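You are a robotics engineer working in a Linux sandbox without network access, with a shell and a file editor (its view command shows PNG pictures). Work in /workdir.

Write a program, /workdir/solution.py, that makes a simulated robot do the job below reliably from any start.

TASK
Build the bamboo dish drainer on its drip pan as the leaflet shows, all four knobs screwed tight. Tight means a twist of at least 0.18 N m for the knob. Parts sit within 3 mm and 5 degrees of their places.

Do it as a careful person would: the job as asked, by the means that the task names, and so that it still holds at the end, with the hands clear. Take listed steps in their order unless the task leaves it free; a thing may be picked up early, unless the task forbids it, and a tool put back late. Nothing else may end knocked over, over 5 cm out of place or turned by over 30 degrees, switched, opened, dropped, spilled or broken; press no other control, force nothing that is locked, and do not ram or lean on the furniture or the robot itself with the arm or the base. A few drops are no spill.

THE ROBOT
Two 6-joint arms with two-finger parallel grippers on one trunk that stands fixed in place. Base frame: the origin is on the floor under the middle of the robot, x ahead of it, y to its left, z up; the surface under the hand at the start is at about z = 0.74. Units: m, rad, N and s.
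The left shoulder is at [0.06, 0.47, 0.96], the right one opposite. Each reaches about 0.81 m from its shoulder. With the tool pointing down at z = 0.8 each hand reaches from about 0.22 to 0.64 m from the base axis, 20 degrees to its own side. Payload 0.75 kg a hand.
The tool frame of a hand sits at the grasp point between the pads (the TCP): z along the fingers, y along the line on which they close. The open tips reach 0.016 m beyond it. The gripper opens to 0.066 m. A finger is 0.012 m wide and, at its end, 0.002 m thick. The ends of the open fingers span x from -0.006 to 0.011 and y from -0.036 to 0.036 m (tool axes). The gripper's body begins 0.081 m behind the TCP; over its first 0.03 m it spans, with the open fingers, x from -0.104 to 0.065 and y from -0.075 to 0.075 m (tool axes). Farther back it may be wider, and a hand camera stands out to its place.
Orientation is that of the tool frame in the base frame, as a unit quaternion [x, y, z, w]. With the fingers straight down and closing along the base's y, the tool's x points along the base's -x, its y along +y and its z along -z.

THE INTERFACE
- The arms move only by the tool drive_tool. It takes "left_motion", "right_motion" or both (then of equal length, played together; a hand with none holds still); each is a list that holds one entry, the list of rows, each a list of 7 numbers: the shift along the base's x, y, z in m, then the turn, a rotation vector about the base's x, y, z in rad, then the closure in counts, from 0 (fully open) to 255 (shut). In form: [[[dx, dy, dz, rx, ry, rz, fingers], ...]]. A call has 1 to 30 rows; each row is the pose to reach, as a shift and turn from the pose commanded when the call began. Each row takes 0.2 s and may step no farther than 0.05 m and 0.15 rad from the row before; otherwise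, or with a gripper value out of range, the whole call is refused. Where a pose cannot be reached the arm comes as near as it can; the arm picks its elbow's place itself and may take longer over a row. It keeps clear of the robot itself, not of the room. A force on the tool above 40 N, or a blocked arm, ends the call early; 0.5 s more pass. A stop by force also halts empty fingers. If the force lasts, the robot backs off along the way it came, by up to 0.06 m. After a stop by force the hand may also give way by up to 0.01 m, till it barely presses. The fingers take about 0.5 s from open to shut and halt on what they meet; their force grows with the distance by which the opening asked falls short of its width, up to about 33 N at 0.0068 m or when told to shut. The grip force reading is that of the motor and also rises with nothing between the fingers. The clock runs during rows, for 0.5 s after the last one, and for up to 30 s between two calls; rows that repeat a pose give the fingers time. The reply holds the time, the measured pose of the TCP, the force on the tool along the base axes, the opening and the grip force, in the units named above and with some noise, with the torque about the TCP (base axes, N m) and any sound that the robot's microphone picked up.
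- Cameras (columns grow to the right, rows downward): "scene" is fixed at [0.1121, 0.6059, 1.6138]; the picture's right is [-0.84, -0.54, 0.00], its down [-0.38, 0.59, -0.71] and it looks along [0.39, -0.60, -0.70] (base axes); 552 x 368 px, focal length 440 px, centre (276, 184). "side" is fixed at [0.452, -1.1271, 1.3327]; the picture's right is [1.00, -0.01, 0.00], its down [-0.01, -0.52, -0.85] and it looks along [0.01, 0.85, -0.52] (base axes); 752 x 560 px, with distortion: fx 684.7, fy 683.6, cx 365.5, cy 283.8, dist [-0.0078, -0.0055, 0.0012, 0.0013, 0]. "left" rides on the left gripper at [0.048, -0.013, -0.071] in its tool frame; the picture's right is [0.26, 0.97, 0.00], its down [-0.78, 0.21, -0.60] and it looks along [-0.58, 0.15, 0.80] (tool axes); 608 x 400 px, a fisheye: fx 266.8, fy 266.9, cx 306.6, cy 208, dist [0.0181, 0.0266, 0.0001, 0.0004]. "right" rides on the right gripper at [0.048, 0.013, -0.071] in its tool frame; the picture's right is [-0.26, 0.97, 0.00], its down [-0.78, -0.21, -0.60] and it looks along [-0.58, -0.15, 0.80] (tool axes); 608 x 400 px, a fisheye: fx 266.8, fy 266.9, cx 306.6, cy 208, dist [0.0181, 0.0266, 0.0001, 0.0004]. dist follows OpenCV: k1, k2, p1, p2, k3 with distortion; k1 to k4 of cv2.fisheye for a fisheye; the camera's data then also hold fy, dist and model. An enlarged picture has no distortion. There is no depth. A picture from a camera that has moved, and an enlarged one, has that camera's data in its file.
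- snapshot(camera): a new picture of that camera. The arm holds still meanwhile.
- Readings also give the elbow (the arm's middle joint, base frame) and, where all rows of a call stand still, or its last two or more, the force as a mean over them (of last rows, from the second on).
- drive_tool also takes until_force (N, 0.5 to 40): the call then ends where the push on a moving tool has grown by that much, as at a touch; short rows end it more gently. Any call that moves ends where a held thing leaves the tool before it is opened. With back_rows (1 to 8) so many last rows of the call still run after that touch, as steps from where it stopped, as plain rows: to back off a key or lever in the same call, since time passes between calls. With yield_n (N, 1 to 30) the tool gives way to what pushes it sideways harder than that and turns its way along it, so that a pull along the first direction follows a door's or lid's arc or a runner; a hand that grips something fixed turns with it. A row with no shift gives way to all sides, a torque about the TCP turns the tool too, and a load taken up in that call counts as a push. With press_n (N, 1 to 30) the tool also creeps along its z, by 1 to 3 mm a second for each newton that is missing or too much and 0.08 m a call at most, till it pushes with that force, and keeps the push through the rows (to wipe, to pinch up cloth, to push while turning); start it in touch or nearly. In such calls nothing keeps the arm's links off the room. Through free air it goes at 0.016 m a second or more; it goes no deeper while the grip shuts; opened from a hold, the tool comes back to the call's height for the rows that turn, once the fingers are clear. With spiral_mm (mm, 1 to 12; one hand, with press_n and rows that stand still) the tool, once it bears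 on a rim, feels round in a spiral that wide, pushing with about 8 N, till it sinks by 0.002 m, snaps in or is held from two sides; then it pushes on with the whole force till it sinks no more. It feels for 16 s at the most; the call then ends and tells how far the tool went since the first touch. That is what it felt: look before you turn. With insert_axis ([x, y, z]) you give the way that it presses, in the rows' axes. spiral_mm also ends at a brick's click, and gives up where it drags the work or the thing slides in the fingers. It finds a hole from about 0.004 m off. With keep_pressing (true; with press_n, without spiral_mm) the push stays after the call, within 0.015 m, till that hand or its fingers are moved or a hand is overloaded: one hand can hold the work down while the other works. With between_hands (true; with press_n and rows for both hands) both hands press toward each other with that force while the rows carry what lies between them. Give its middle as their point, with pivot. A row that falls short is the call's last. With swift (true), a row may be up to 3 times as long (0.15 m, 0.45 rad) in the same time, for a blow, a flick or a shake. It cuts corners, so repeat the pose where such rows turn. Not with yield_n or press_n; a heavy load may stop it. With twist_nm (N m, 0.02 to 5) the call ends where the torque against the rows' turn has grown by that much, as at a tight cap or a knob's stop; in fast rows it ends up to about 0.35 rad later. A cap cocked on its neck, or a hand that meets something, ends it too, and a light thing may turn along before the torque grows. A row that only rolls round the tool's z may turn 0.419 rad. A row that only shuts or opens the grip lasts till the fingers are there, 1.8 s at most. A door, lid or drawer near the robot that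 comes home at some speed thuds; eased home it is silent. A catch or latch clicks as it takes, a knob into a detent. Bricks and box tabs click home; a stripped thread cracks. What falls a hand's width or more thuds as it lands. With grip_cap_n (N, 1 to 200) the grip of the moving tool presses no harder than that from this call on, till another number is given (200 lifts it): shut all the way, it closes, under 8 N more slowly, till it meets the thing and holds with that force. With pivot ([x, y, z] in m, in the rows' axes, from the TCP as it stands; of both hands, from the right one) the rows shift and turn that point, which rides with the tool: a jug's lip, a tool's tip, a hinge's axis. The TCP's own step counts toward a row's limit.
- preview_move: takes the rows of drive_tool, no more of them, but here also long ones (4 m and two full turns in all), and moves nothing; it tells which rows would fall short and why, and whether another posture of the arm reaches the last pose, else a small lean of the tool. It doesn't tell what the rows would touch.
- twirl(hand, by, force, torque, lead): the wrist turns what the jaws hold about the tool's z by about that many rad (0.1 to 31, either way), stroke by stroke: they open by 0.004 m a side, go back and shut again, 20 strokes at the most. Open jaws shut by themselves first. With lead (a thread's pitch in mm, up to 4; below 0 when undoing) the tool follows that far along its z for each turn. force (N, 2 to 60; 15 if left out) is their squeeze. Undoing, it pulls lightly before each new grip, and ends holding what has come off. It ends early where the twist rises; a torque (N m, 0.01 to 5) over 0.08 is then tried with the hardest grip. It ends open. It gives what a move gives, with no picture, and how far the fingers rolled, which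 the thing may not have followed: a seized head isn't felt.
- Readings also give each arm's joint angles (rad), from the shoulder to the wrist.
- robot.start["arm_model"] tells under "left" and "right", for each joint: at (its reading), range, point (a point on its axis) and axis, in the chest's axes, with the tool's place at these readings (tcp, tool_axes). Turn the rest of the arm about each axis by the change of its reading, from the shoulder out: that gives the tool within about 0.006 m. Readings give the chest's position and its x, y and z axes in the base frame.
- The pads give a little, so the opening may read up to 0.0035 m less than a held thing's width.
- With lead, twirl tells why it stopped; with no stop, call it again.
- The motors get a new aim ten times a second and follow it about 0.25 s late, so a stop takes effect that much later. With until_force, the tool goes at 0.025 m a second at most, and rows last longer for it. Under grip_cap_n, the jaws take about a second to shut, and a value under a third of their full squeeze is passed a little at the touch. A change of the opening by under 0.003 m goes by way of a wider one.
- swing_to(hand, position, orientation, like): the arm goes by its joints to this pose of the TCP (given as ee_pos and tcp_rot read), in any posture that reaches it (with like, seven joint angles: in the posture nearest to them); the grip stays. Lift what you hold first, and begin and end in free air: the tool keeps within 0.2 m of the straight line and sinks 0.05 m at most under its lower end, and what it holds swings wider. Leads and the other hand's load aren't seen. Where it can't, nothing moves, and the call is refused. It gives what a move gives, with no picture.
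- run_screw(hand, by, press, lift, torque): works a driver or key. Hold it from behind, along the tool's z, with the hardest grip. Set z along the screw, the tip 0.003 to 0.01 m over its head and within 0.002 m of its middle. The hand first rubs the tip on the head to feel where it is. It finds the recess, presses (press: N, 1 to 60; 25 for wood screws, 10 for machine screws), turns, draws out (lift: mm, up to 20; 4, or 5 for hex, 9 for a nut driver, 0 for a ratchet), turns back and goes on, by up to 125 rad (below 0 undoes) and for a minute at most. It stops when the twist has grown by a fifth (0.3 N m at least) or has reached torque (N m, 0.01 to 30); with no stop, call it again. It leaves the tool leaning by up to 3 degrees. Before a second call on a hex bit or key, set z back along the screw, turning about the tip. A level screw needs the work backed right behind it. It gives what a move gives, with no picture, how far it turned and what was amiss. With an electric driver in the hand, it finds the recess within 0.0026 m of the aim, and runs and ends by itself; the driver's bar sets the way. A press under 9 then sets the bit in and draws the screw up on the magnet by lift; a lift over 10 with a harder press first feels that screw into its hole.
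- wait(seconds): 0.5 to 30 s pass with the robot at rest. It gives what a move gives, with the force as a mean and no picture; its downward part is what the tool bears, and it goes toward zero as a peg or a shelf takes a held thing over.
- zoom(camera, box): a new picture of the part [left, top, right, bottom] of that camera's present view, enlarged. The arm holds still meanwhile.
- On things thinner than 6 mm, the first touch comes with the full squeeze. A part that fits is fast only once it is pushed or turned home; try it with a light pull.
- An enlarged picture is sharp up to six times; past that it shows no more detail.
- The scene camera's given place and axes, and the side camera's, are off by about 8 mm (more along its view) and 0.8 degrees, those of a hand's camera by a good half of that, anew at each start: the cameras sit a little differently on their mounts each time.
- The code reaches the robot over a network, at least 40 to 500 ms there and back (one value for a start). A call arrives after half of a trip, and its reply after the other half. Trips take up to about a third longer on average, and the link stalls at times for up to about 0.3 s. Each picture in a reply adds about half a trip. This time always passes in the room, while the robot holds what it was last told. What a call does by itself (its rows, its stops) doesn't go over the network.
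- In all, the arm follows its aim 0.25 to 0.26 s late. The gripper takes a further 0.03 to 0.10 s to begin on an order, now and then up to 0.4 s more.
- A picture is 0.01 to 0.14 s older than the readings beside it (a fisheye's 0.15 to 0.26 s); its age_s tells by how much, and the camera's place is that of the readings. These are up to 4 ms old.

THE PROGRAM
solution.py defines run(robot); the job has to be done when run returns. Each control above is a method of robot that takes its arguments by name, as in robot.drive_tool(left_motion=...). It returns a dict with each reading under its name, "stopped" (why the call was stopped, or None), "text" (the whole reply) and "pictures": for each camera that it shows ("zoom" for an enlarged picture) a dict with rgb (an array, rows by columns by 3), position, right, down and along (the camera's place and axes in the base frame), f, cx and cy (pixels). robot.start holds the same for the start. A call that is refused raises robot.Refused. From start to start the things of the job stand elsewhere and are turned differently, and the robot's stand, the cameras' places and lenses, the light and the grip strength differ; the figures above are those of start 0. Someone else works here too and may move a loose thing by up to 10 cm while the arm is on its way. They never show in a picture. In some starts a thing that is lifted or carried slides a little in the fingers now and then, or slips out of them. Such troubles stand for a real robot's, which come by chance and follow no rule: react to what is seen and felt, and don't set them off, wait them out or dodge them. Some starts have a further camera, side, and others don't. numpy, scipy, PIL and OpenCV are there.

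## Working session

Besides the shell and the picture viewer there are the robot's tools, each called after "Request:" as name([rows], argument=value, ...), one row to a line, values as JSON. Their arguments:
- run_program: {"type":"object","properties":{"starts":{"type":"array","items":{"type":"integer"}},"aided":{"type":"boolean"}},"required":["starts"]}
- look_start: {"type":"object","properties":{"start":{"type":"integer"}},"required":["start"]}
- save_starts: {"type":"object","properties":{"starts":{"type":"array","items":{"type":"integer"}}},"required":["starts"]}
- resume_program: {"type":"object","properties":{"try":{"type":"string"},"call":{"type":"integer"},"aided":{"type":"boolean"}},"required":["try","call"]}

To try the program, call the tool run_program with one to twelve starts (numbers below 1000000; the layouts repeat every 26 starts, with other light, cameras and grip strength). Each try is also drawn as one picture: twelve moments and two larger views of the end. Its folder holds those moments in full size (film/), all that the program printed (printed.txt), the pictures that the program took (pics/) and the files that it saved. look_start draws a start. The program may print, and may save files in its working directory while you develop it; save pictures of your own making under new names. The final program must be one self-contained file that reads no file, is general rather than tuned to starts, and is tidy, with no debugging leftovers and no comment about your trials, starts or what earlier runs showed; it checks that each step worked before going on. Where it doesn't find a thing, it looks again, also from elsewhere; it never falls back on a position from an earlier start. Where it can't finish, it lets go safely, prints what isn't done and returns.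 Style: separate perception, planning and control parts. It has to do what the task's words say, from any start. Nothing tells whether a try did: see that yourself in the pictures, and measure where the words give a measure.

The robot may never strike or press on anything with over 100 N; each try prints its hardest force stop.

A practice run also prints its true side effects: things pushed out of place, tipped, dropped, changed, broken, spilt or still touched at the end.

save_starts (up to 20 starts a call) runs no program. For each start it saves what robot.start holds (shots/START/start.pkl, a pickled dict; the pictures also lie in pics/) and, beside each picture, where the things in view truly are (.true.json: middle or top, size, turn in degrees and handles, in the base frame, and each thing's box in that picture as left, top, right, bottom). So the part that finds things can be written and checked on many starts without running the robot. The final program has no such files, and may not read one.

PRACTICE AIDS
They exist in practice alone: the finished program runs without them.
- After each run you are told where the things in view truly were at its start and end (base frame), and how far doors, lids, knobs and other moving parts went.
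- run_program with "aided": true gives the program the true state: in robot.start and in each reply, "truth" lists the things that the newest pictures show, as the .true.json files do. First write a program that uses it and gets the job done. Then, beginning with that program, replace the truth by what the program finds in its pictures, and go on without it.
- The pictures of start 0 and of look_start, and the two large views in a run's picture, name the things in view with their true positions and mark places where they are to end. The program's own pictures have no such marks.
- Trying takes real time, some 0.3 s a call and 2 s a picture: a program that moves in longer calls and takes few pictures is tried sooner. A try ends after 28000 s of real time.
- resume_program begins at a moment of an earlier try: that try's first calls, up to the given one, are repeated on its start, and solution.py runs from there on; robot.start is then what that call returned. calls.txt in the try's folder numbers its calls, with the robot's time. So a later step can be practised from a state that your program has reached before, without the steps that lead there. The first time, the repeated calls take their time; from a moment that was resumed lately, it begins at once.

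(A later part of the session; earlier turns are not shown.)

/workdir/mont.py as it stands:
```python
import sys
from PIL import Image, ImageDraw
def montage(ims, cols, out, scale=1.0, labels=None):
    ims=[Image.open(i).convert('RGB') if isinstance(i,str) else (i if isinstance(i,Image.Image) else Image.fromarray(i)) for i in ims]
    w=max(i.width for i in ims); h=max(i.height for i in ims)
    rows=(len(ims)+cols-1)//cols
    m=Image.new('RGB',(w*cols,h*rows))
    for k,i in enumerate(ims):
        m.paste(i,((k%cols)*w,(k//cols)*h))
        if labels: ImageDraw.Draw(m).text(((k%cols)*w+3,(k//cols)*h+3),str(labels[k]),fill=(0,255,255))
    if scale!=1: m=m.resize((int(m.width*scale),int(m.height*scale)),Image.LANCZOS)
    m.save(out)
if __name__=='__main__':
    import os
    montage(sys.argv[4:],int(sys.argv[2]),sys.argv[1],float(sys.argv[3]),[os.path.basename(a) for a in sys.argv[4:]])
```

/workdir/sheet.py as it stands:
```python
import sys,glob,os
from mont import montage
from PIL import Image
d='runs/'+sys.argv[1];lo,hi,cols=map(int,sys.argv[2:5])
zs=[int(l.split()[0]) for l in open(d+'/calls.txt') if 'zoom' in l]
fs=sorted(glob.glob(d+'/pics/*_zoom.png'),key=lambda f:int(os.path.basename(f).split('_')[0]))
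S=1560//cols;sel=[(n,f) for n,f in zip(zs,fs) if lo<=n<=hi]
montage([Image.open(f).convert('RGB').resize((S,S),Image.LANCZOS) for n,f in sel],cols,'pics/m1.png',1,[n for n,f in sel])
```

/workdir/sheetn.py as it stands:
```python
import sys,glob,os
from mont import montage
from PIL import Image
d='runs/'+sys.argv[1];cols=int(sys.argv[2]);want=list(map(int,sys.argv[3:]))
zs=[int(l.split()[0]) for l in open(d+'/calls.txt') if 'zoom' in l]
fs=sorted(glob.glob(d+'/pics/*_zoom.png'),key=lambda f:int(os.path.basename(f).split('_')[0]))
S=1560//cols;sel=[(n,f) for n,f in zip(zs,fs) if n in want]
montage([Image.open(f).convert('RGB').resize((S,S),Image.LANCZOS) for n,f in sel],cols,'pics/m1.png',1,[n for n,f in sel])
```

```bash
cd /workdir && sed -n 520,970p src/d_perception.py
```

```text
    def guesses(self, part):
        """Local poses from which to seek a part: far out where it is most in doubt, tipped in the fingers, slid lengthwise."""
        scale = np.repeat((1, part.kind.high.max()), 3)
        variances, axes = np.linalg.eigh(self.covariance[np.ix_(part.slots, part.slots)] * np.outer(scale, scale))
        ways = (axes * np.sqrt(abs(variances))).T[:2:-1] / scale
        result = [part.local]
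        if part.kind is KNOB and part.parent in self.linkages:
            pads = shift([FINGER_MIDDLE, 0, FINGER_TIP - 0.005])
            result += list(pads @ turn(Y, np.array([0.35, -0.35, 0.7, -0.7, 1.05, -1.05])) @ inverse(pads) @ part.local)
        result += [part.local @ small_pose(size * way) for size in (2.5, -2.5, 6, -6) for way in ways]
        if part.kind in (SLAT, *RAILS):
            result += [part.local @ shift(way * X) for way in (0.015, -0.015, 0.03, -0.03, 0.045, -0.045)]
        return result

    def recapture(self, part, views, found):
        """Seeks a fit for a part with clearly better evidence than was found, from many first guesses."""
        saved, block = self.save(), np.ix_(part.slots, part.slots)
        merit, best = found.merit + 0.1, part.local
        for guess in self.guesses(part):
            part.local = guess
            self.covariance[block] *= 4
            evidence = pooled(self.fit(views, self.group(part), (100, 30, 8)).values())
            TRACE("recapture", part, guess - saved[2][self.parts.index(part)][1], evidence)
            if evidence.confirms and evidence.merit > merit and evidence.points > found.points / 4:
                merit, best = evidence.merit, part.local
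            self.restore(saved)
            if merit > 0.72:
                break
        part.local = best

    def update(self, views, doubtful):
        """Like observe, but those of the doubtful parts that fit badly are sought farther afield."""
        saved = self.save()
        evidence = self.observe(views)
        for part in doubtful:
            found = pooled([evidence[each] for each in self.group(part)])
            if found.points >= 12 and (found.share < 0.62 or found.ends < 0.45):
                self.restore(saved)
                self.recapture(part, views, found)
                saved = self.save()
                evidence = self.observe(views)
        return evidence


# ======================================================================================
# Perception: the first map of the table
# ======================================================================================

class Chart:
    """What the views show just above the table, as seen from above: a share for each material."""

    CELL = 0.002
    LOW, HIGH = np.array([0.0, -1.1]), np.array([1.1, 0.9])
    SHAPE = tuple(((HIGH - LOW) / CELL).round().astype(int).tolist())

    def __init__(self, views, masked=(), height=0.008):
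        xs, ys = (np.float32(low + self.CELL * np.arange(count)) for low, count in zip(self.LOW, self.SHAPE))
        sums = np.zeros((len(xs) * len(ys), len(MATERIALS)), np.float32)
        for view in views:
            camera = view.pose()
            lens = np.array([[view.focal, 0, view.centre[0]], [0, view.focal, view.centre[1]], Z])
            corner = np.r_[self.LOW, TABLE + height] - camera[:3, 3]
            warp = lens @ camera[:3, :3].T @ np.stack([Y * self.CELL, X * self.CELL, corner], 1)
            colours, free = (cv2.warpPerspective(image, warp, self.SHAPE[::-1], flags=cv2.WARP_INVERSE_MAP | 1)
                             for image in (view.colours, self.unmasked(view, camera, [*masked, *view.robot_solids()])))
            dx, dy = xs[:, None] - camera[0, 3], ys - camera[1, 3]
            steep = corner[2] ** 2 / (dx ** 2 + dy ** 2 + corner[2] ** 2)
            ahead = dx * camera[0, 2] + dy * camera[1, 2] + corner[2] * camera[2, 2] > 0
            cells = np.flatnonzero((free > 0) & ahead & (steep > 0.25))
            fits = likeness(colours.reshape(-1, 3)[cells]) ** 3 + 1e-30
            fits[:, MATERIALS.index("hole")] = 0
            fits *= (steep.ravel()[cells] ** 2 / fits.sum(1))[:, None]
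            fits[:, ROBOT] = 0
            sums[cells] += fits
        self.seen = sums.sum(1) > 0.04
        self.shares = sums / np.maximum(sums.sum(1), 0.04)[:, None]

    @classmethod
    def cells(cls, points):
        """The rows and the columns under these points."""
        return tuple(np.clip(((points[..., k] - cls.LOW[k]) / cls.CELL + 0.5).astype(int), 0, cls.SHAPE[k] - 1)
                     for k in (0, 1))

    @classmethod
    def cells_under(cls, corners):
        """The rows and the columns under the convex hull of these points."""
        rows, columns = cls.cells(corners)
        mask = np.zeros((np.ptp(rows) + 1, np.ptp(columns) + 1), np.uint8)
        cv2.fillConvexPoly(mask, cv2.convexHull(np.int32(np.c_[columns - columns.min(), rows - rows.min()])), 1)
        return tuple(np.nonzero(mask) + np.array([[rows.min()], [columns.min()]]))

    @staticmethod
    def unmasked(view, camera, masked):
        free = np.ones(view.size[::-1], np.uint8)
        for solid, frame in masked:
            points = np.linspace(solid.edges[:, 0], solid.edges[:, 1], 12 if solid.material == "robot" else 2)
            pixels, depth = view.project(transform(frame, points), camera)
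            if (depth > 0.01).sum() > 2:
                cv2.fillConvexPoly(free, cv2.convexHull(pixels[depth > 0.01].round().astype(np.int32)), 0)
        return cv2.erode(free, np.ones((3, 3)))

    def layer(self, materials, unseen):
        shares = self.shares[:, [MATERIALS.index(material) for material in materials]].sum(1)
        return np.where(self.seen, shares, np.float32(unseen)).reshape(self.SHAPE)

    @classmethod
    def stencil(cls, kind, rest):
        """Cells, from a lying part's middle, that it covers and that lie just around it."""
        mask = np.zeros((200, 200), np.uint8)
        for solid in kind.solids:
            cells = transform(rest, solid.corners)[:, 1::-1] / cls.CELL + 100
            cv2.fillConvexPoly(mask, cv2.convexHull(cells.round().astype(np.int32)), 1)
        inner = cv2.erode(mask, np.ones((3, 3))) > cv2.erode(mask, np.ones((15, 15)))
        ring = cv2.dilate(mask, np.ones((11, 11))) > cv2.dilate(mask, np.ones((7, 7)))
        cells = [np.argwhere(area) - 100 for area in (inner, ring)]
        return [np.random.default_rng(0).permutation(area)[:80] for area in cells]

    def candidates(self, kind, rest, materials, count, least):
        """The likeliest (score, pose) pairs of a part that lies in this rest."""
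        layer = self.layer(materials, 0.3)
        inner, ring = self.stencil(kind, rest)
        margin = int(length(ring).max()) + 3
        core = min(int((kind.high - kind.low)[:2].min() / self.CELL / 2), 25)
        seeds = np.argwhere(cv2.blur(layer, (core, core))[margin:-margin:2, margin:-margin:2] > 0.5) * 2 + margin
        if not len(seeds):
            return []
        yaws = np.linspace(0, 2 * np.pi, 2 * margin, endpoint=False)
        flat, stride = layer.ravel(), np.array([self.SHAPE[1], 1])
        turns = turn(Z, yaws)[:, :2, :2].transpose(0, 2, 1)
        inner, ring = ((cells @ turns).round().astype(int) @ stride for cells in (inner, ring))
        starts = seeds @ stride
        rough = sum(flat[starts[:, None] + inner[:, k]] - flat[starts[:, None] + ring[:, k]] for k in range(10))
        seed, yaw = np.unravel_index(np.argsort(-rough, axis=None)[:8000], rough.shape)
        scores = (flat[starts[seed, None] + inner[yaw]].mean(1) - flat[starts[seed, None] + ring[yaw]].mean(1))
        places = self.LOW + seeds[seed] * self.CELL
        extent = abs(transform(rest, kind.corners)[:, :2]).max(0) + 0.008
        found = []
        while len(found) < count and scores.max() > least:
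            best = scores.argmax()
            frame = flat_pose(*places[best], yaws[yaw[best]])
            found.append((scores[best], frame))
            scores[(abs((places - places[best]) @ frame[:2, :2]) < extent).all(1)] = 0
        return found


def rail_kind(frame, views):
    """Which of the two rails has its peg holes where the views are darker."""
    lightness = np.zeros(2)
    for view in views:
        for index, holes in enumerate((LONG_PEG_HOLES, SHORT_PEG_HOLES)):
            pixels, _ = view.project(transform(frame, [np.array([x, 0, RAIL_TOP]) * MM for x in holes]), view.pose())
            colours = sample(view.colours, pixels[None])[0]
            shown = view.contains(pixels) & (likeness(colours).argmax(1) != ROBOT)
            lightness[index] += (colours[shown, 0] - 65).sum()
    return RAILS[lightness.argmin()]


def try_pose(scene, part, frame, views):
    """How well the views bear out a part near this pose, and the pose that fits them best."""
    saved = scene.save()
    scene.put(part, None, frame, lying(0.004, 0.04))
    evidence = scene.fit(views, scene.group(part), (10, 4))
    frame = part.pose()
    plausible = evidence[part].confirms and (part.kind not in RAILS or rail_kind(frame, views) is part.kind)
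    scene.restore(saved)
    return np.mean([item.share for item in evidence.values() if item.points >= 12]) if plausible else 0.0, frame


def best_views(views, point, count):
    """The views that show a point from most nearly above."""
    rated = []
    for view in views:
        camera = view.pose()
        pixel, depth = view.project(point, camera)
        ray = (point - camera[:3, 3])[None]
        if depth > 0 and view.contains(pixel) and cast(view.robot_solids(), camera[:3, 3], ray)[0][0] > 1:
            rated.append((unit(ray)[0, 2], view))
    return [view for _, view in sorted(rated, key=lambda item: item[0])[:count]]


def find_parts(scene, views, parts, least=0.55):
    """Looks in the views for those of the parts whose place is unknown, and returns the ones found."""
    missing = [part for part in parts if part.local is None]
    if not missing:
        return []
    chart = Chart(views, scene.solids())
    leads = []
    for kind in dict.fromkeys(part.kind for part in missing):
        count = sum(part.kind is kind for part in missing) + 2
        materials = {"block": ("block", "bamboo"), "rail": ("rail", "knob", "block"), "knob": ("rail", "knob")}.get(
            kind.material, (kind.material,))
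        rest = kind.rests[0]
        leads += [(score, kind, rest, frame) for score, frame in chart.candidates(kind, rest, materials, count, least)]
    found = []
    for _, kind, rest, frame in sorted(leads, key=lambda lead: (lead[1] is KNOB, -lead[0])):
        part = next((part for part in missing if part.kind is kind and part.local is None), None)
        middle = transform(frame @ rest, kind.middle)
        if part is None or cast(scene.solids(), middle + Z, -Z[None])[0][0] < 1:
            continue
        witnesses = best_views(views, middle, 2)
        spins = (0, np.pi) if kind in (FRAME, BLOCK) else (np.pi * (frame[:3, 1] @ FAR_SIDE < 0),)
        trials = [try_pose(scene, part, frame @ turn(Z, spin) @ rest, witnesses) for spin in spins]
        score, frame = max(trials, key=lambda trial: trial[0])
        TRACE("lead", kind.name, _, middle, [trial[0] for trial in trials])
        if score > 0.6:
            scene.put(part, None, frame, lying(0.02, 0.1))
            found.append(part)
    return found and found + find_parts(scene, views, missing, least)


def map_alone(scene, views):
    """Learns one arm's errors from its own views; returns the kinds and places of what it saw.

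    The views are taken in one by one, and again in another order if they end up at odds.
    """
    blank, trials = scene.save(), []
    for first in np.roll(range(len(views)), -1):
        scene.restore(blank)
        for view in views[first:] + views[:first]:
            for part, evidence in scene.observe([view], reaches=(24, 10, 5)).items():
                if evidence.refutes and part.parent is None:
                    scene.lose(part)
            if find_parts(scene, [view], scene.parts):
                scene.observe([view], reaches=(10, 5))
        shares = [item.share for item in scene.fit(views, scene.lying(), (6,)).values()]
        trials.append((sum(shares) - len(shares) / 2, scene.save()))
        TRACE("alone", shares)
        if len(shares) > 7 and np.mean(shares) > 0.8:
            break
    scene.restore(max(trials, key=lambda trial: trial[0])[1])
    seen = [(part.kind, complex(*part.middle()[:2])) for part in scene.lying()]
    for part in scene.lying():
        scene.lose(part)
    return seen


def calibrate(scene, views):
    """Learns the arms' errors and finds the parts, from views of both hands; tells whether that worked.

    Each hand first makes a map of its own, since the two disagree by centimetres until their
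    errors are known. The maps are laid over each other, then all views are fitted together.
    """
    first, second = (map_alone(scene, [view for view in views if view.linkage is linkage])
                     for linkage in scene.linkages)
    pairs = np.array([(a, b) for kind, a in first for other, b in second if kind is other and abs(a - b) < 0.09])
    if len(pairs) < 3:
        return False
    gaps = pairs[:, 0] - pairs[:, 1]
    agree = abs(gaps - gaps[:, None]) < 0.012
    pairs = pairs[agree[agree.sum(1).argmax()]]
    means = pairs.mean(0)
    yaw = np.angle(((pairs[:, 0] - means[0]) * np.conj(pairs[:, 1] - means[1])).sum() + 1e-3)
    linkage = scene.linkages[1]
    shoulder = complex(*linkage.base()[:2, 3])
    move = means[0] + (shoulder - means[1]) * np.exp(1j * yaw) - shoulder
    linkage.errors[[0, 6, 7]] += yaw, move.real, move.imag
    find_parts(scene, views, scene.parts)
    scene.start_afresh()
    offset = np.zeros(len(scene.covariance))
    for linkage in scene.linkages:
        offset[linkage.slots] = linkage.errors
    evidence = scene.observe(views, reaches=(14, 8, 4), offset=offset)
    late = find_parts(scene, views, scene.parts)
    if late:
        evidence.update(scene.observe(views, late, reaches=(8, 4)))
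    TRACE("calibrated", evidence)
    return len(evidence) > 10 and np.mean([item.share for item in evidence.values()]) > 0.7


def map_surroundings(scene, views):
    """Finds the table's edges, and marks the leaflet behind the pan and the robot's own stand as things to avoid."""
    layer = Chart(views, height=0).layer(("table",), 0)
    rows, columns = Chart.cells(np.vstack([transform(part.pose(), part.kind.corners) for part in scene.located()]))
    row, _ = Chart.cells(scene.pan.middle())

    def run_of_table(profile, least):
        return np.argmax(np.r_[profile, 0] < least)

    near = rows.min() - run_of_table(layer[rows.min()::-1, columns.min():columns.max()].mean(1), 0.5)
    across = layer[near + 5:row + 30].mean(0)
    right = columns.min() - run_of_table(across[columns.min()::-1], 0.6)
    left = columns.max() + run_of_table(across[columns.max():], 0.75)
    far = transform(scene.pan.pose(), PAN.corners)[:, 0].max() + 0.01
    scene.table = Chart.LOW + np.array([(near, right), (rows.max(), left)]) * Chart.CELL
    leaflet = Solid(box((0, 300), (-300, 300), (0,)) + box((200, 300), (-300, 300), (330,)), "robot")
    stand = Solid(box((-100, 170), (-620, 620), (0, 100)), "robot")
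    scene.fixtures = [(leaflet, shift([far, scene.pan.middle()[1], TABLE])), (stand, shift(TABLE * Z))]


# ======================================================================================
# Perception: finding what was moved or dropped
# ======================================================================================

class Relief:
    """The height of the table and of what stands on it, with a narrow and with a wide margin."""

    def __init__(self, solids):
        heights = np.full(Chart.SHAPE, TABLE, np.float32)
        for solid, frame in solids:
            rows, columns = Chart.cells_under(transform(frame, solid.corners))
            normals = solid.planes[:, :3] @ frame[:3, :3].T
            roofs = np.c_[normals, solid.planes[:, 3] - normals @ frame[:3, 3]][normals[:, 2] > 0.2]
            places = Chart.LOW + np.c_[rows, columns] * Chart.CELL
            tops = (-(places @ roofs[:, :2].T + roofs[:, 3]) / roofs[:, 2]).min(1)
            heights[rows, columns] = np.maximum(heights[rows, columns], tops)
        self.layers = np.stack([cv2.dilate(heights, np.ones((3, 3))), cv2.dilate(heights, np.ones((11, 11))) + 0.006])

    def clearance(self, points, wide):
        """How high the lowest of the points is above the relief; wide tells which margin holds for each."""
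        return (points[..., 2] - self.layers[(wide, *Chart.cells(points))]).min(-1)


class Clues:
    """For each material, where a view shows more of it (+1) or less of it (-1) than of what is known to be there."""

    STEP = 4

    def __init__(self, view, scene):
        self.view, self.camera = view, view.pose()
        eye, shape = self.camera[:3, 3], tuple(view.size[::-1] // self.STEP)
        self.rays = rays = view.rays((np.indices(shape)[::-1].reshape(2, -1).T + 0.5) * self.STEP - 0.5, self.camera)
        depths, expected = cast(scene.solids() + scene.fixtures + view.robot_solids(), eye, rays)
        fits = likeness(cv2.resize(view.colours, shape[::-1], interpolation=cv2.INTER_AREA).reshape(-1, 3))
        known = np.maximum(fits[np.arange(len(fits)), expected], fits[:, 0])[:, None]
        ground = eye + rays * (TABLE - eye[2]) / np.minimum(rays[:, 2:], -1e-6)
        on_top = ((ground[:, :2] > scene.table[0]) & (ground[:, :2] < scene.table[1] + (0.1, 0))).all(1)
        telling = (on_top | np.isfinite(depths)) & (expected != ROBOT) & (fits.argmax(1) != ROBOT)
        gains = (fits - known) / (fits.max(1, keepdims=True) + 1e-3) * telling[:, None]
        self.gains = np.pad(gains.reshape(shape + (-1,)).astype(np.float32), ((0, 1), (0, 1), (0, 0)))
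        self.depths = np.pad(depths.reshape(shape), (0, 1))

    def support(self, points, materials, blur):
        """The mean gain at points of these materials, for each of a stack of point lists."""
        pixels, depths = self.view.project(points, self.camera)
        cells = np.where(self.view.contains(pixels)[..., None], (pixels + 0.5) // self.STEP, -1).astype(int)
        rows, columns = cells[..., 1], cells[..., 0]
        gains = cv2.GaussianBlur(self.gains, (0, 0), blur)[rows, columns, materials]
        return (gains * (depths < self.depths[rows, columns] + 0.008)).mean(-1)

    def cover(self, kind, frame):
        """The sum of the gains over all that would be seen of a part in this pose."""
        depths, _ = cast([(solid, frame) for solid in kind.solids], self.camera[:3, 3], self.rays)
        return self.gains[:-1, :-1, MATERIALS.index(kind.material)].ravel() @ (depths < self.depths[:-1, :-1].ravel())


def draped(relief, kind, rest, places):
    """The poses of a part that has come down at these level places, sloping so that its middle lies lowest."""
    points = transform(rest, kind.samples)
    lifts = relief.layers[(0, *Chart.cells(transform(places, points)))] - np.float32(TABLE)
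    raised = np.flatnonzero(lifts.max(1) > 0.002)
    steps = [0.7 * np.linspace(-1, 1, count) * abs(np.linspace(-1, 1, count)) if extent > 0.05 else [0]
             for extent, count in zip(np.ptp(points, axis=0), (17, 9 if kind is FRAME else 17))]
    slopes = np.array(list(itertools.product(*steps)))
    heights = np.array([(lifts[raised] - np.float32(points[:, :2] @ slope)).max(1) for slope in slopes])
    along, across = np.arctan(slopes[heights.argmin(0)]).T
    frames = places @ rest
    frames[raised] = places[raised] @ pose(rotation(np.c_[across, -along, 0 * along]), np.outer(heights.min(0), Z)) @ rest
    return frames


def elevation(kind, frame):
    """How much higher a part's middle is than if it lay on the table with the same side up."""
    rest = max(kind.rests, key=lambda each: abs(each[2, :3] @ frame[2, :3]))
    return transform(frame, kind.middle)[2] - transform(rest, kind.middle)[2] - TABLE


def freedom(kind, frame):
    """How far a guessed pose may be off: in the table's plane, or in all ways where the part rests on something else."""
    angle = 0.005 / length(kind.high - kind.middle)
    return np.repeat((0.004, angle), 3) if elevation(kind, frame) > 0.002 else lying(0.004, angle)


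def leads(scene, part, rest, clues, place):
    """The (support, pose, freedom) of the poses near a place that the clues speak for most."""
    kind, riders = part.kind, scene.group(part)[1:]
    pieces = [(kind, kind.samples)] + [(each.kind, transform(each.local, each.kind.samples[:12])) for each in riders]
    points = np.vstack([some for _, some in pieces])
    materials = np.concatenate([[MATERIALS.index(each.material)] * len(some) for each, some in pieces])

    def support(frames, blur, stride=1):
        return np.mean([clue.support(transform(frames, points[::stride]), materials[::stride], blur) for clue in clues], 0)

    is_bearer = kind in (PAN, BLOCK)
    yaw, span = (heading(part.last_pose), 2.4) if kind is PAN else (0, 2 * np.pi)
    places = flat_pose(*((scattered(30000) - 0.5) * (0.36, 0.36, span) + (*place, yaw)).T)
    frames = places @ rest if is_bearer else draped(Relief(scene.solids()), kind, rest, places)
    scores, chance, result = support(frames, 1.5, 2), np.random.default_rng(0), []
    while len(result) < 5 and scores.max() > 0.02:
        frame = frames[scores.argmax()]
        scores[abs(transform(frames, kind.bounds[::7]) - transform(frame, kind.bounds[::7])).max((1, 2)) < 0.03] = 0
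        spread = freedom(kind, frame)
        for size, blur in ((3, 1.5), (2, 1.2), (1, 0.8), (0.5, 0.6)):
            steps, about = chance.normal(0, size, (300, 6)) * spread, shift(transform(frame, kind.middle))
            steps[0] = 0
            trials = about @ pose(rotation(steps[:, 3:]), steps[:, :3]) @ inverse(about) @ frame
            gains = support(trials, blur)
            frame = trials[gains.argmax()]
        result.append((gains.max(), frame, spread))
    return result


def hunt(scene, views, place):
    """Looks near a place for one of the lost parts, in any pose that it can have come to rest in; returns it or None."""
    missing = list({part.kind: part for part in scene.missing()}.values())
    clues, best = [Clues(view, scene) for view in views], (0, None)
    for part in [part for part in missing if part.kind in (PAN, BLOCK)] or missing:
        for rest in part.kind.rests:
            for gain, frame, spread in sorted(leads(scene, part, rest, clues, place), key=lambda lead: -lead[0])[:3]:
                saved = scene.save()
                scene.put(part, None, frame, spread)
                evidence = pooled(scene.fit(views, scene.group(part), (14, 6, 4)).values())
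                TRACE("hunt", part, gain, evidence)
                is_plain = evidence.points >= 18 + 150 * length(part.kind.high - part.kind.low) and gain > 0.12
                if is_plain and evidence.share > 0.58 and evidence.share + gain > best[0]:
                    best = evidence.share + gain, part, part.pose(), spread
                scene.restore(saved)
    if best[1]:
        scene.put(best[1], None, *best[2:])
    return best[1]


def find_upper_side(scene, part, views):
    """A part may look alike from afar whichever side is up. Settles that from close views, by outline and by area."""
    kind, frame, saved, trials = part.kind, part.pose(), scene.save(), []
    part.local = None
    clues = [Clues(view, scene) for view in views]
    guesses = [frame]
    if kind is KNOB and elevation(kind, frame) > 0.002:
        guesses.append(shift(transform(frame, kind.middle) - kind.middle))
    for guess, roll in itertools.product(guesses, np.arange(4) * np.pi / 2):
        rolled = guess @ shift(kind.middle) @ turn(X, roll) @ shift(-kind.middle)
        drop = transform(rolled, kind.corners)[:, 2].min() - transform(guess, kind.corners)[:, 2].min()
        scene.put(part, None, shift(-drop * Z) @ rolled, freedom(kind, frame) / 2)
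        evidence = scene.fit(views, [part], (40, 12, 6))[part]
        TRACE("side", part, evidence)
        trials.append((evidence.share, sum(clue.cover(kind, part.pose()) for clue in clues), part.pose()))
        scene.restore(saved)
    most = max(1000, *(cover for _, cover, _ in trials))

    def credit(share, cover, found):
        lies_square = abs(found[2, :3]).max() > 0.99
        return share + 4 * cover / most + 0.025 * found[2, 2] + 0.15 * lies_square

    share, _, best = max(trials, key=lambda trial: credit(*trial))
    if share > 0.5:
        scene.put(part, None, best, freedom(kind, frame) / 2)
```

```bash
cd /workdir && python3 sheetn.py 042_start278 3 414 425 444 457 471 483 515 542 557 && cp pics/m1.png pics/m2.png && python3 sheet.py 042_start273 20 370 10
```

```text
(no output)
```

View /workdir/pics/m1.png

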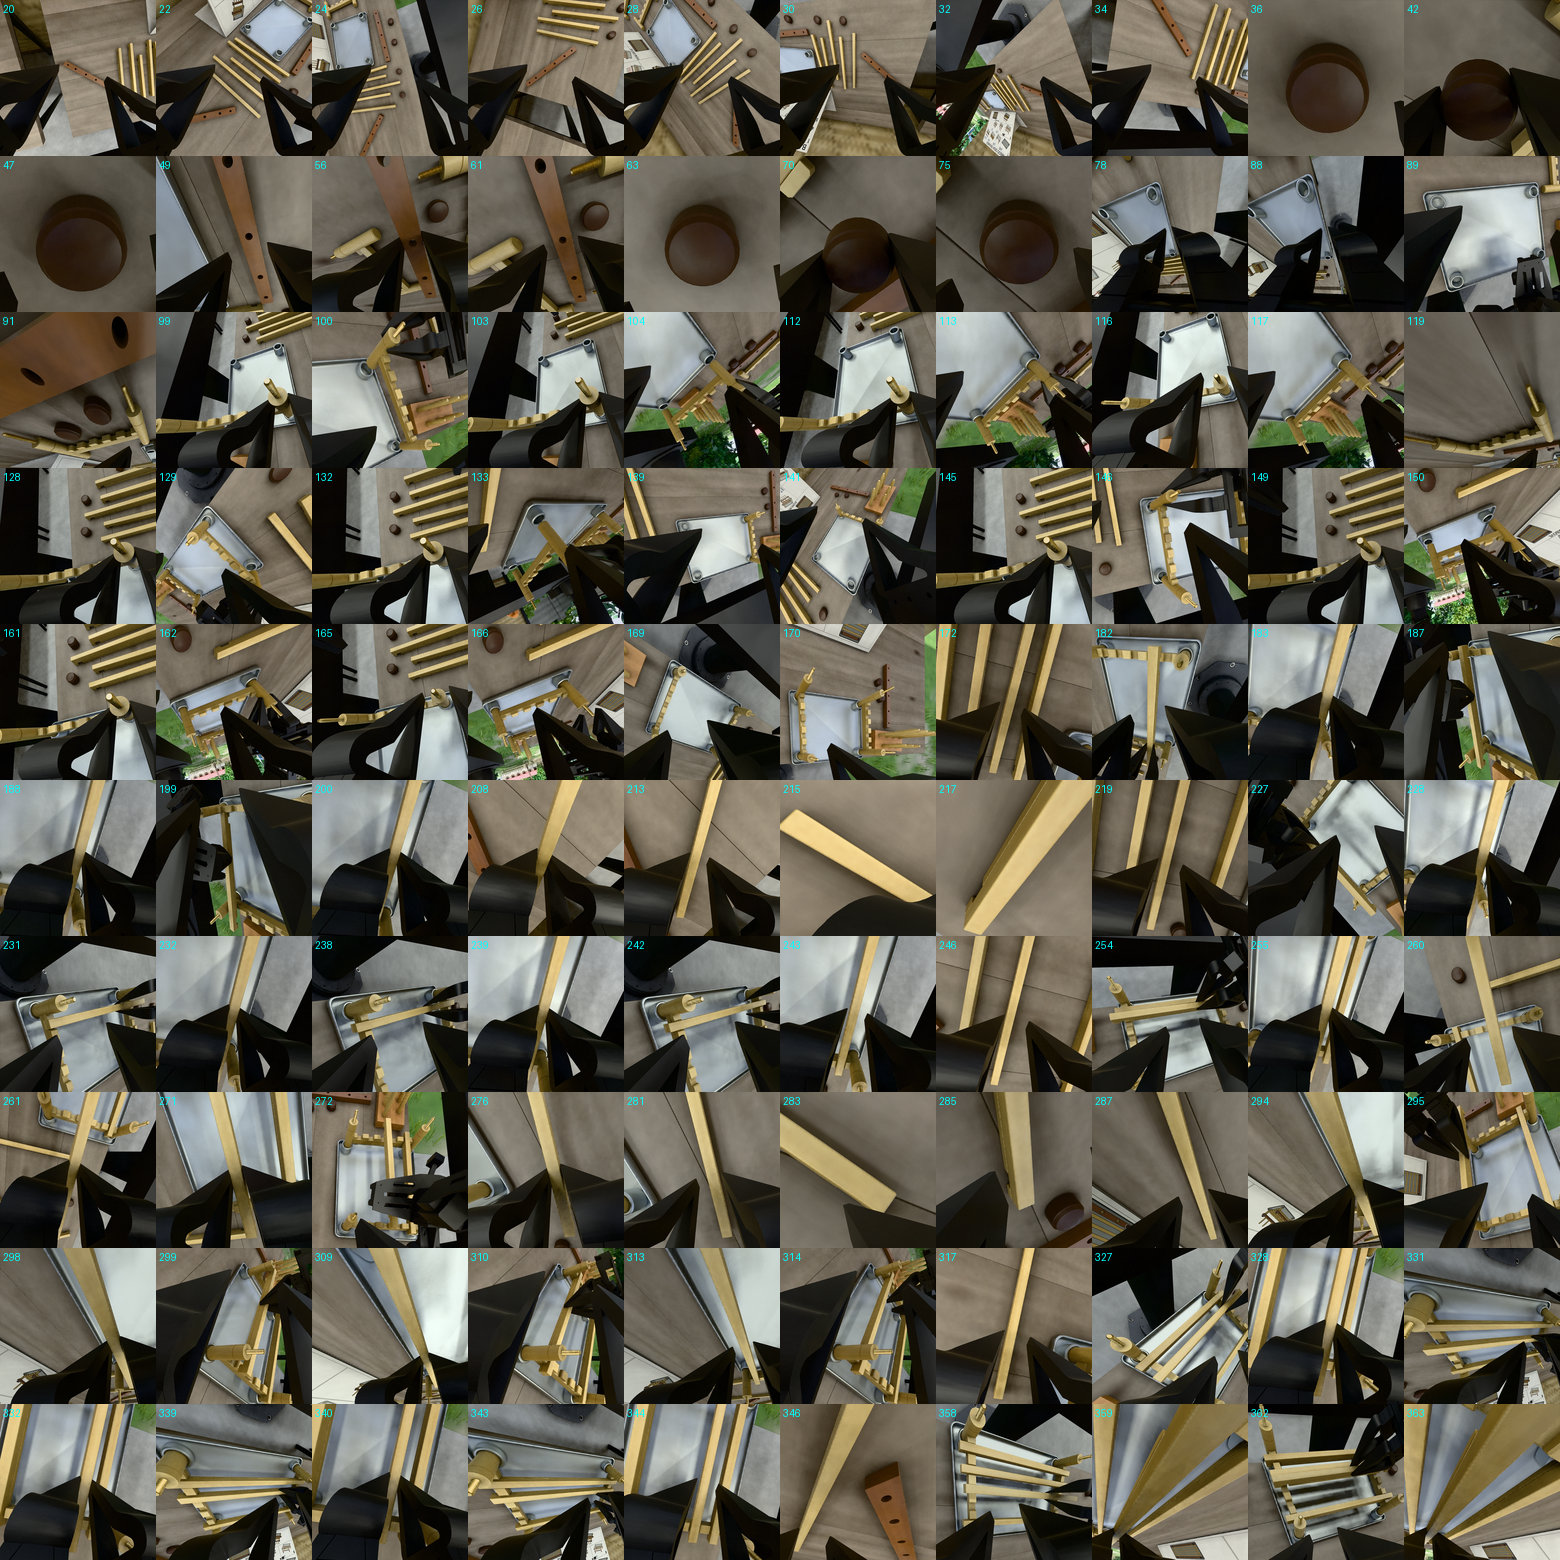

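View /workdir/pics/m2.png

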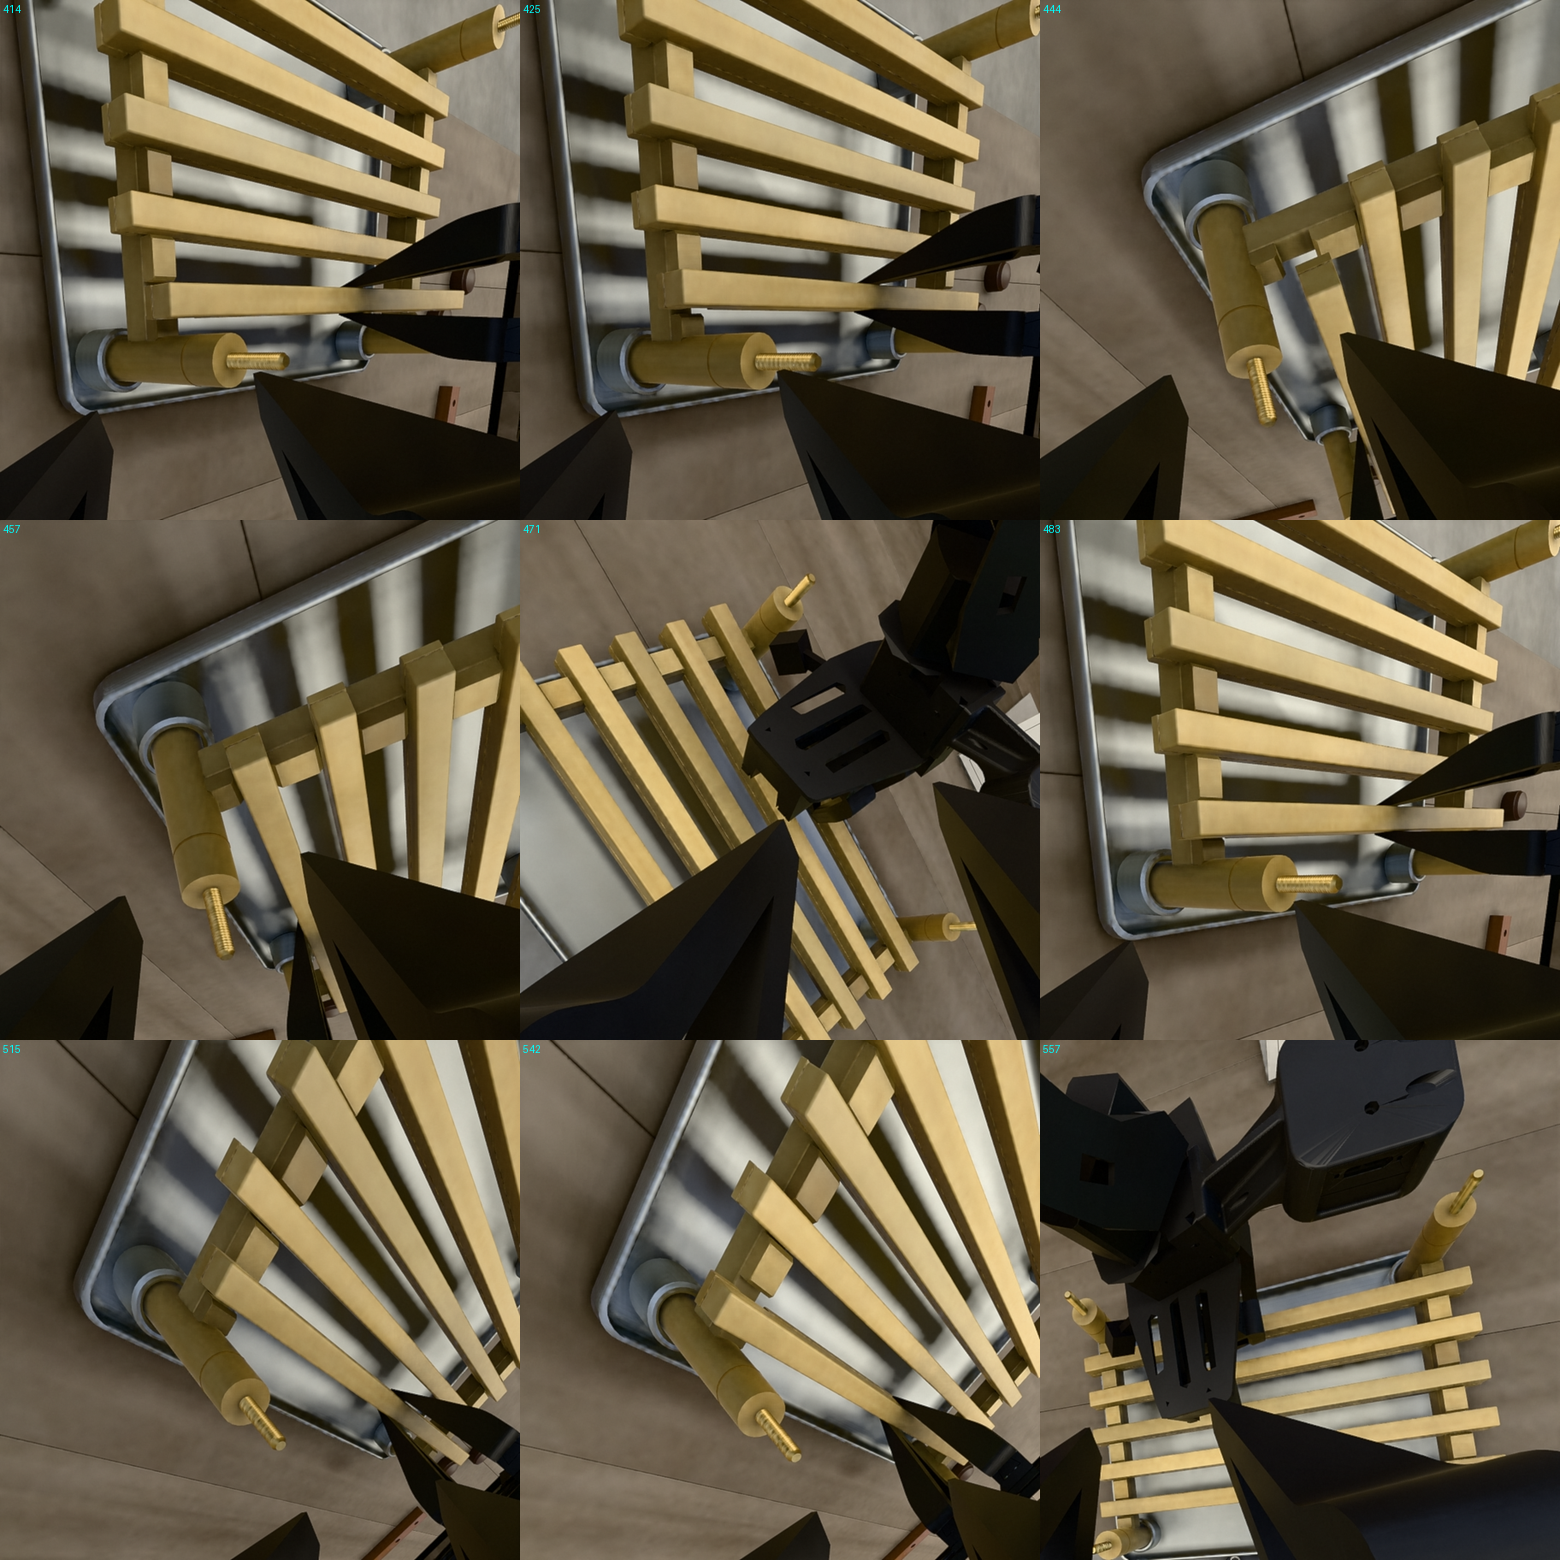

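```bash
cd /workdir && sed -n 95,160p src/e_space.py; grep -n "class Fitting" -A75 src/f_grasps.py
```

```text
            if spare > best[0]:
                best = spare, path[1:]
            if spare > 0:
                break
        return best[1]


# ======================================================================================
# Planning: where to look from
# ======================================================================================

LENS_FOCAL, LENS_CENTRE, LENS_SIZE = 270.0, np.array([305.0, 204.0]), np.array([608, 400])


def lens_pixels(cameras, points):
    """Roughly where points show in a hand camera's fisheye picture."""
    local = transform(inverse(cameras), points)
    angles = np.arctan2(length(local[..., :2]), local[..., 2])
    return LENS_CENTRE + LENS_FOCAL * angles[..., None] * unit(local[..., :2])


def outlooks(linkage, count=20000):
    """A stock of postures in which the hand is over the table."""
    postures = np.random.default_rng(0).uniform((-0.6, -0.7, 0.55, -1.5, 0.35, -2.8), (1.35, 1.1, 2.4, 1.5, 2.0, 2.8), (count, 6))
    postures[:, 0] *= -linkage.side
    tools = linkage.pose(postures)
    return postures[(abs(tools[:, 2, 3] - TABLE - 0.24) < 0.16) & (tools[:, 0, 3] > 0.24) & (tools[:, 2, 2] < -0.1)]


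def visible(linkage, postures, points, solids):
    """The camera's places in these postures, and which of the points it sees from each."""
    tools = linkage.pose(postures)
    cameras = tools @ linkage.mount()
    eyes, lens = cameras[:, :3, 3], linkage.mount()[:3, 3]
    shown = length((lens_pixels(cameras, points) - LENS_CENTRE) / (240, 175)) < 1
    fingers = [(solid, inverse(linkage.pose()) @ frame) for solid, frame in linkage.solids(None, linkage.gap, True)]
    shown[shown] = cast(fingers, lens, transform(inverse(tools), points)[shown] - lens)[0] > 1
    for point, column in zip(points, shown.T):
        column[column.copy()] = cast(solids, point, eyes[column] - point)[0] > 1
    return eyes, shown


def viewpoints(space, postures, points, solids, earlier, steep):
    """Clear postures, best first, for locating the points, given the camera places of earlier looks.

    A point counts as seen where the sine of the camera's elevation is above steep.
    """
    def information(eyes):
        rays = points - np.reshape(eyes, (-1, 1, 3))
        across = np.eye(3) - unit(rays)[..., None] * unit(rays)[..., None, :]
        return across / np.maximum(length(rays), 0.17)[..., None, None] ** 2

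    linkage = space.linkage
    postures = np.vstack([linkage.joints, postures])
    eyes, shown = visible(linkage, postures, points, solids)
    shown &= unit(eyes[:, None] - points)[..., 2] > steep
    total = information(eyes) * shown[..., None, None] + information(earlier).sum(0) + 1.5 * np.eye(3)
    doubt = np.sqrt(np.diagonal(np.linalg.inv(total), axis1=2, axis2=3) @ (1, 1, 0.5)).mean(1)
    cost = np.log(doubt) + 0.04 * abs(postures - linkage.joints).max(1)
    for index in np.argsort(cost)[:300]:
        if shown[index].any() and space.clearance(postures[index, None])[0] > 0.035:
            yield postures[index]
251:class Fitting:
252-    """A part on its way into a seat; local is its ideal pose on the pan."""
253-    scene: Scene
254-    part: Part
255-    seat: Seat
256-    local: np.ndarray
257-
258-    @classmethod
259-    def of_seated(cls, scene, part):
260-        return cls(scene, part, part.seat, part.ideal())
261-
262-    def goal(self):
263-        """Where the part must go to mate with the bearing parts as they truly stand."""
264-        base = levelled(self.scene.pan.pose())
265-        keys = transform(base @ self.local, self.seat.keys) + self.seat.entry * Z
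266-        bearers = [part for part in self.scene.parts if part.seat and part.kind is self.seat.bearer]
267-        mates = keys.copy()
268-        for mate in mates if bearers else ():
269-            bearer = min(bearers, key=lambda part: length(part.middle() - mate))
270-            mate[:2] = transform(bearer.pose() @ inverse(base @ bearer.ideal()), mate)[:2]
271-        yaw = np.cross(unit(keys[-1] - keys[0]), unit(mates[-1] - mates[0]))[2]
272-        return displaced(base @ self.local, np.r_[(mates - keys).mean(0), yaw * Z])
273-
274-    def tool(self, height):
275-        return shift(height * Z) @ self.goal() @ inverse(self.part.local)
276-
277-    def mates(self):
278-        return transform(self.goal(), self.seat.keys) + self.seat.entry * Z
279-
280-    def offsets(self):
281-        return transform(self.part.pose(), self.seat.keys) - transform(self.goal(), self.seat.keys)
282-
283-    def is_feasible(self):
284-        linkage, tool = self.part.parent, self.tool(self.depth())[None]
285-        relief = Relief(self.scene.solids([self.part]))
286-        return np.isfinite(strain(linkage, tool, 0.1)[0]) and hand_is_clear(relief, tool, linkage.gap, 0.004)[0]
287-
288-    def depth(self):
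289-        """How high above its place the part is due to rest: a knob goes no farther than its thread until it is turned."""
290-        return THREAD * MM * (self.part.kind is KNOB and not self.part.tight)
291-
292-    def has_entered(self):
293-        offsets = self.offsets()
294-        heights = offsets[:, 2] - self.depth()
295-        return (heights.min() < 0.0025 and heights.max() < max(self.seat.entry - self.depth(), 0.005) / 2
296-                and length(offsets[:, :2].mean(0)) < 0.0035)
297-
298-    def is_home(self):
299-        offsets = self.offsets()
300-        if self.depth():
301-            return length(offsets[0, :2]) < 0.005 and -0.004 < offsets[0, 2] < self.seat.entry + 0.003
302-        return (-0.004 < offsets[:, 2].min() and offsets[:, 2].max() < 0.0024
303-                and length(offsets[:, :2]).max() < 0.004 and length(self.part.pose()[:2, 2]) < 0.15)
304-
305-    def area(self):
306-        """Points that span what a picture of the fitting should show."""
307-        around = np.array(box((-0.03, 0.03), (-0.03, 0.03), (-0.04, 0)))
308-        return np.vstack([transform(self.part.pose(), self.part.kind.bounds), *(mate + around for mate in self.mates())])
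309-
310-
311-def screwing_tool(fitting, linkage, is_snug=False):
312-    """The upright tool over a knob's stud, its tips just clear of the rail and its wrist wound right back.
313-
314-    The middle of the pads lies beside the wrist's axis; the short, hard last stroke needs the knob right between them.
315-    """
316-    height = FINGER_TIP + 0.0035 + 0.8 * np.clip(fitting.offsets()[0, 2], 0, THREAD * MM)
317-    joints = linkage.solve(pose(rotation(np.pi * Y), fitting.goal()[:3, 3] + height * Z))
318-    return linkage.pose(np.r_[joints[:5], JOINT_LOW[5]]) @ shift(-FINGER_MIDDLE * (1 if is_snug else 0.6) * X)
319-
320-
321-def screwing_hand(scene, knob):
322-    """The hand that best reaches a knob on its stud, or None."""
323-    costs = [strain(linkage, pose(rotation(np.pi * Y), knob.middle() + 0.012 * Z) @ KNOB.spins, 0.1).min()
324-             for linkage in scene.linkages]
325-    return scene.linkages[np.argmin(costs)] if np.isfinite(min(costs)) else None
326-
```

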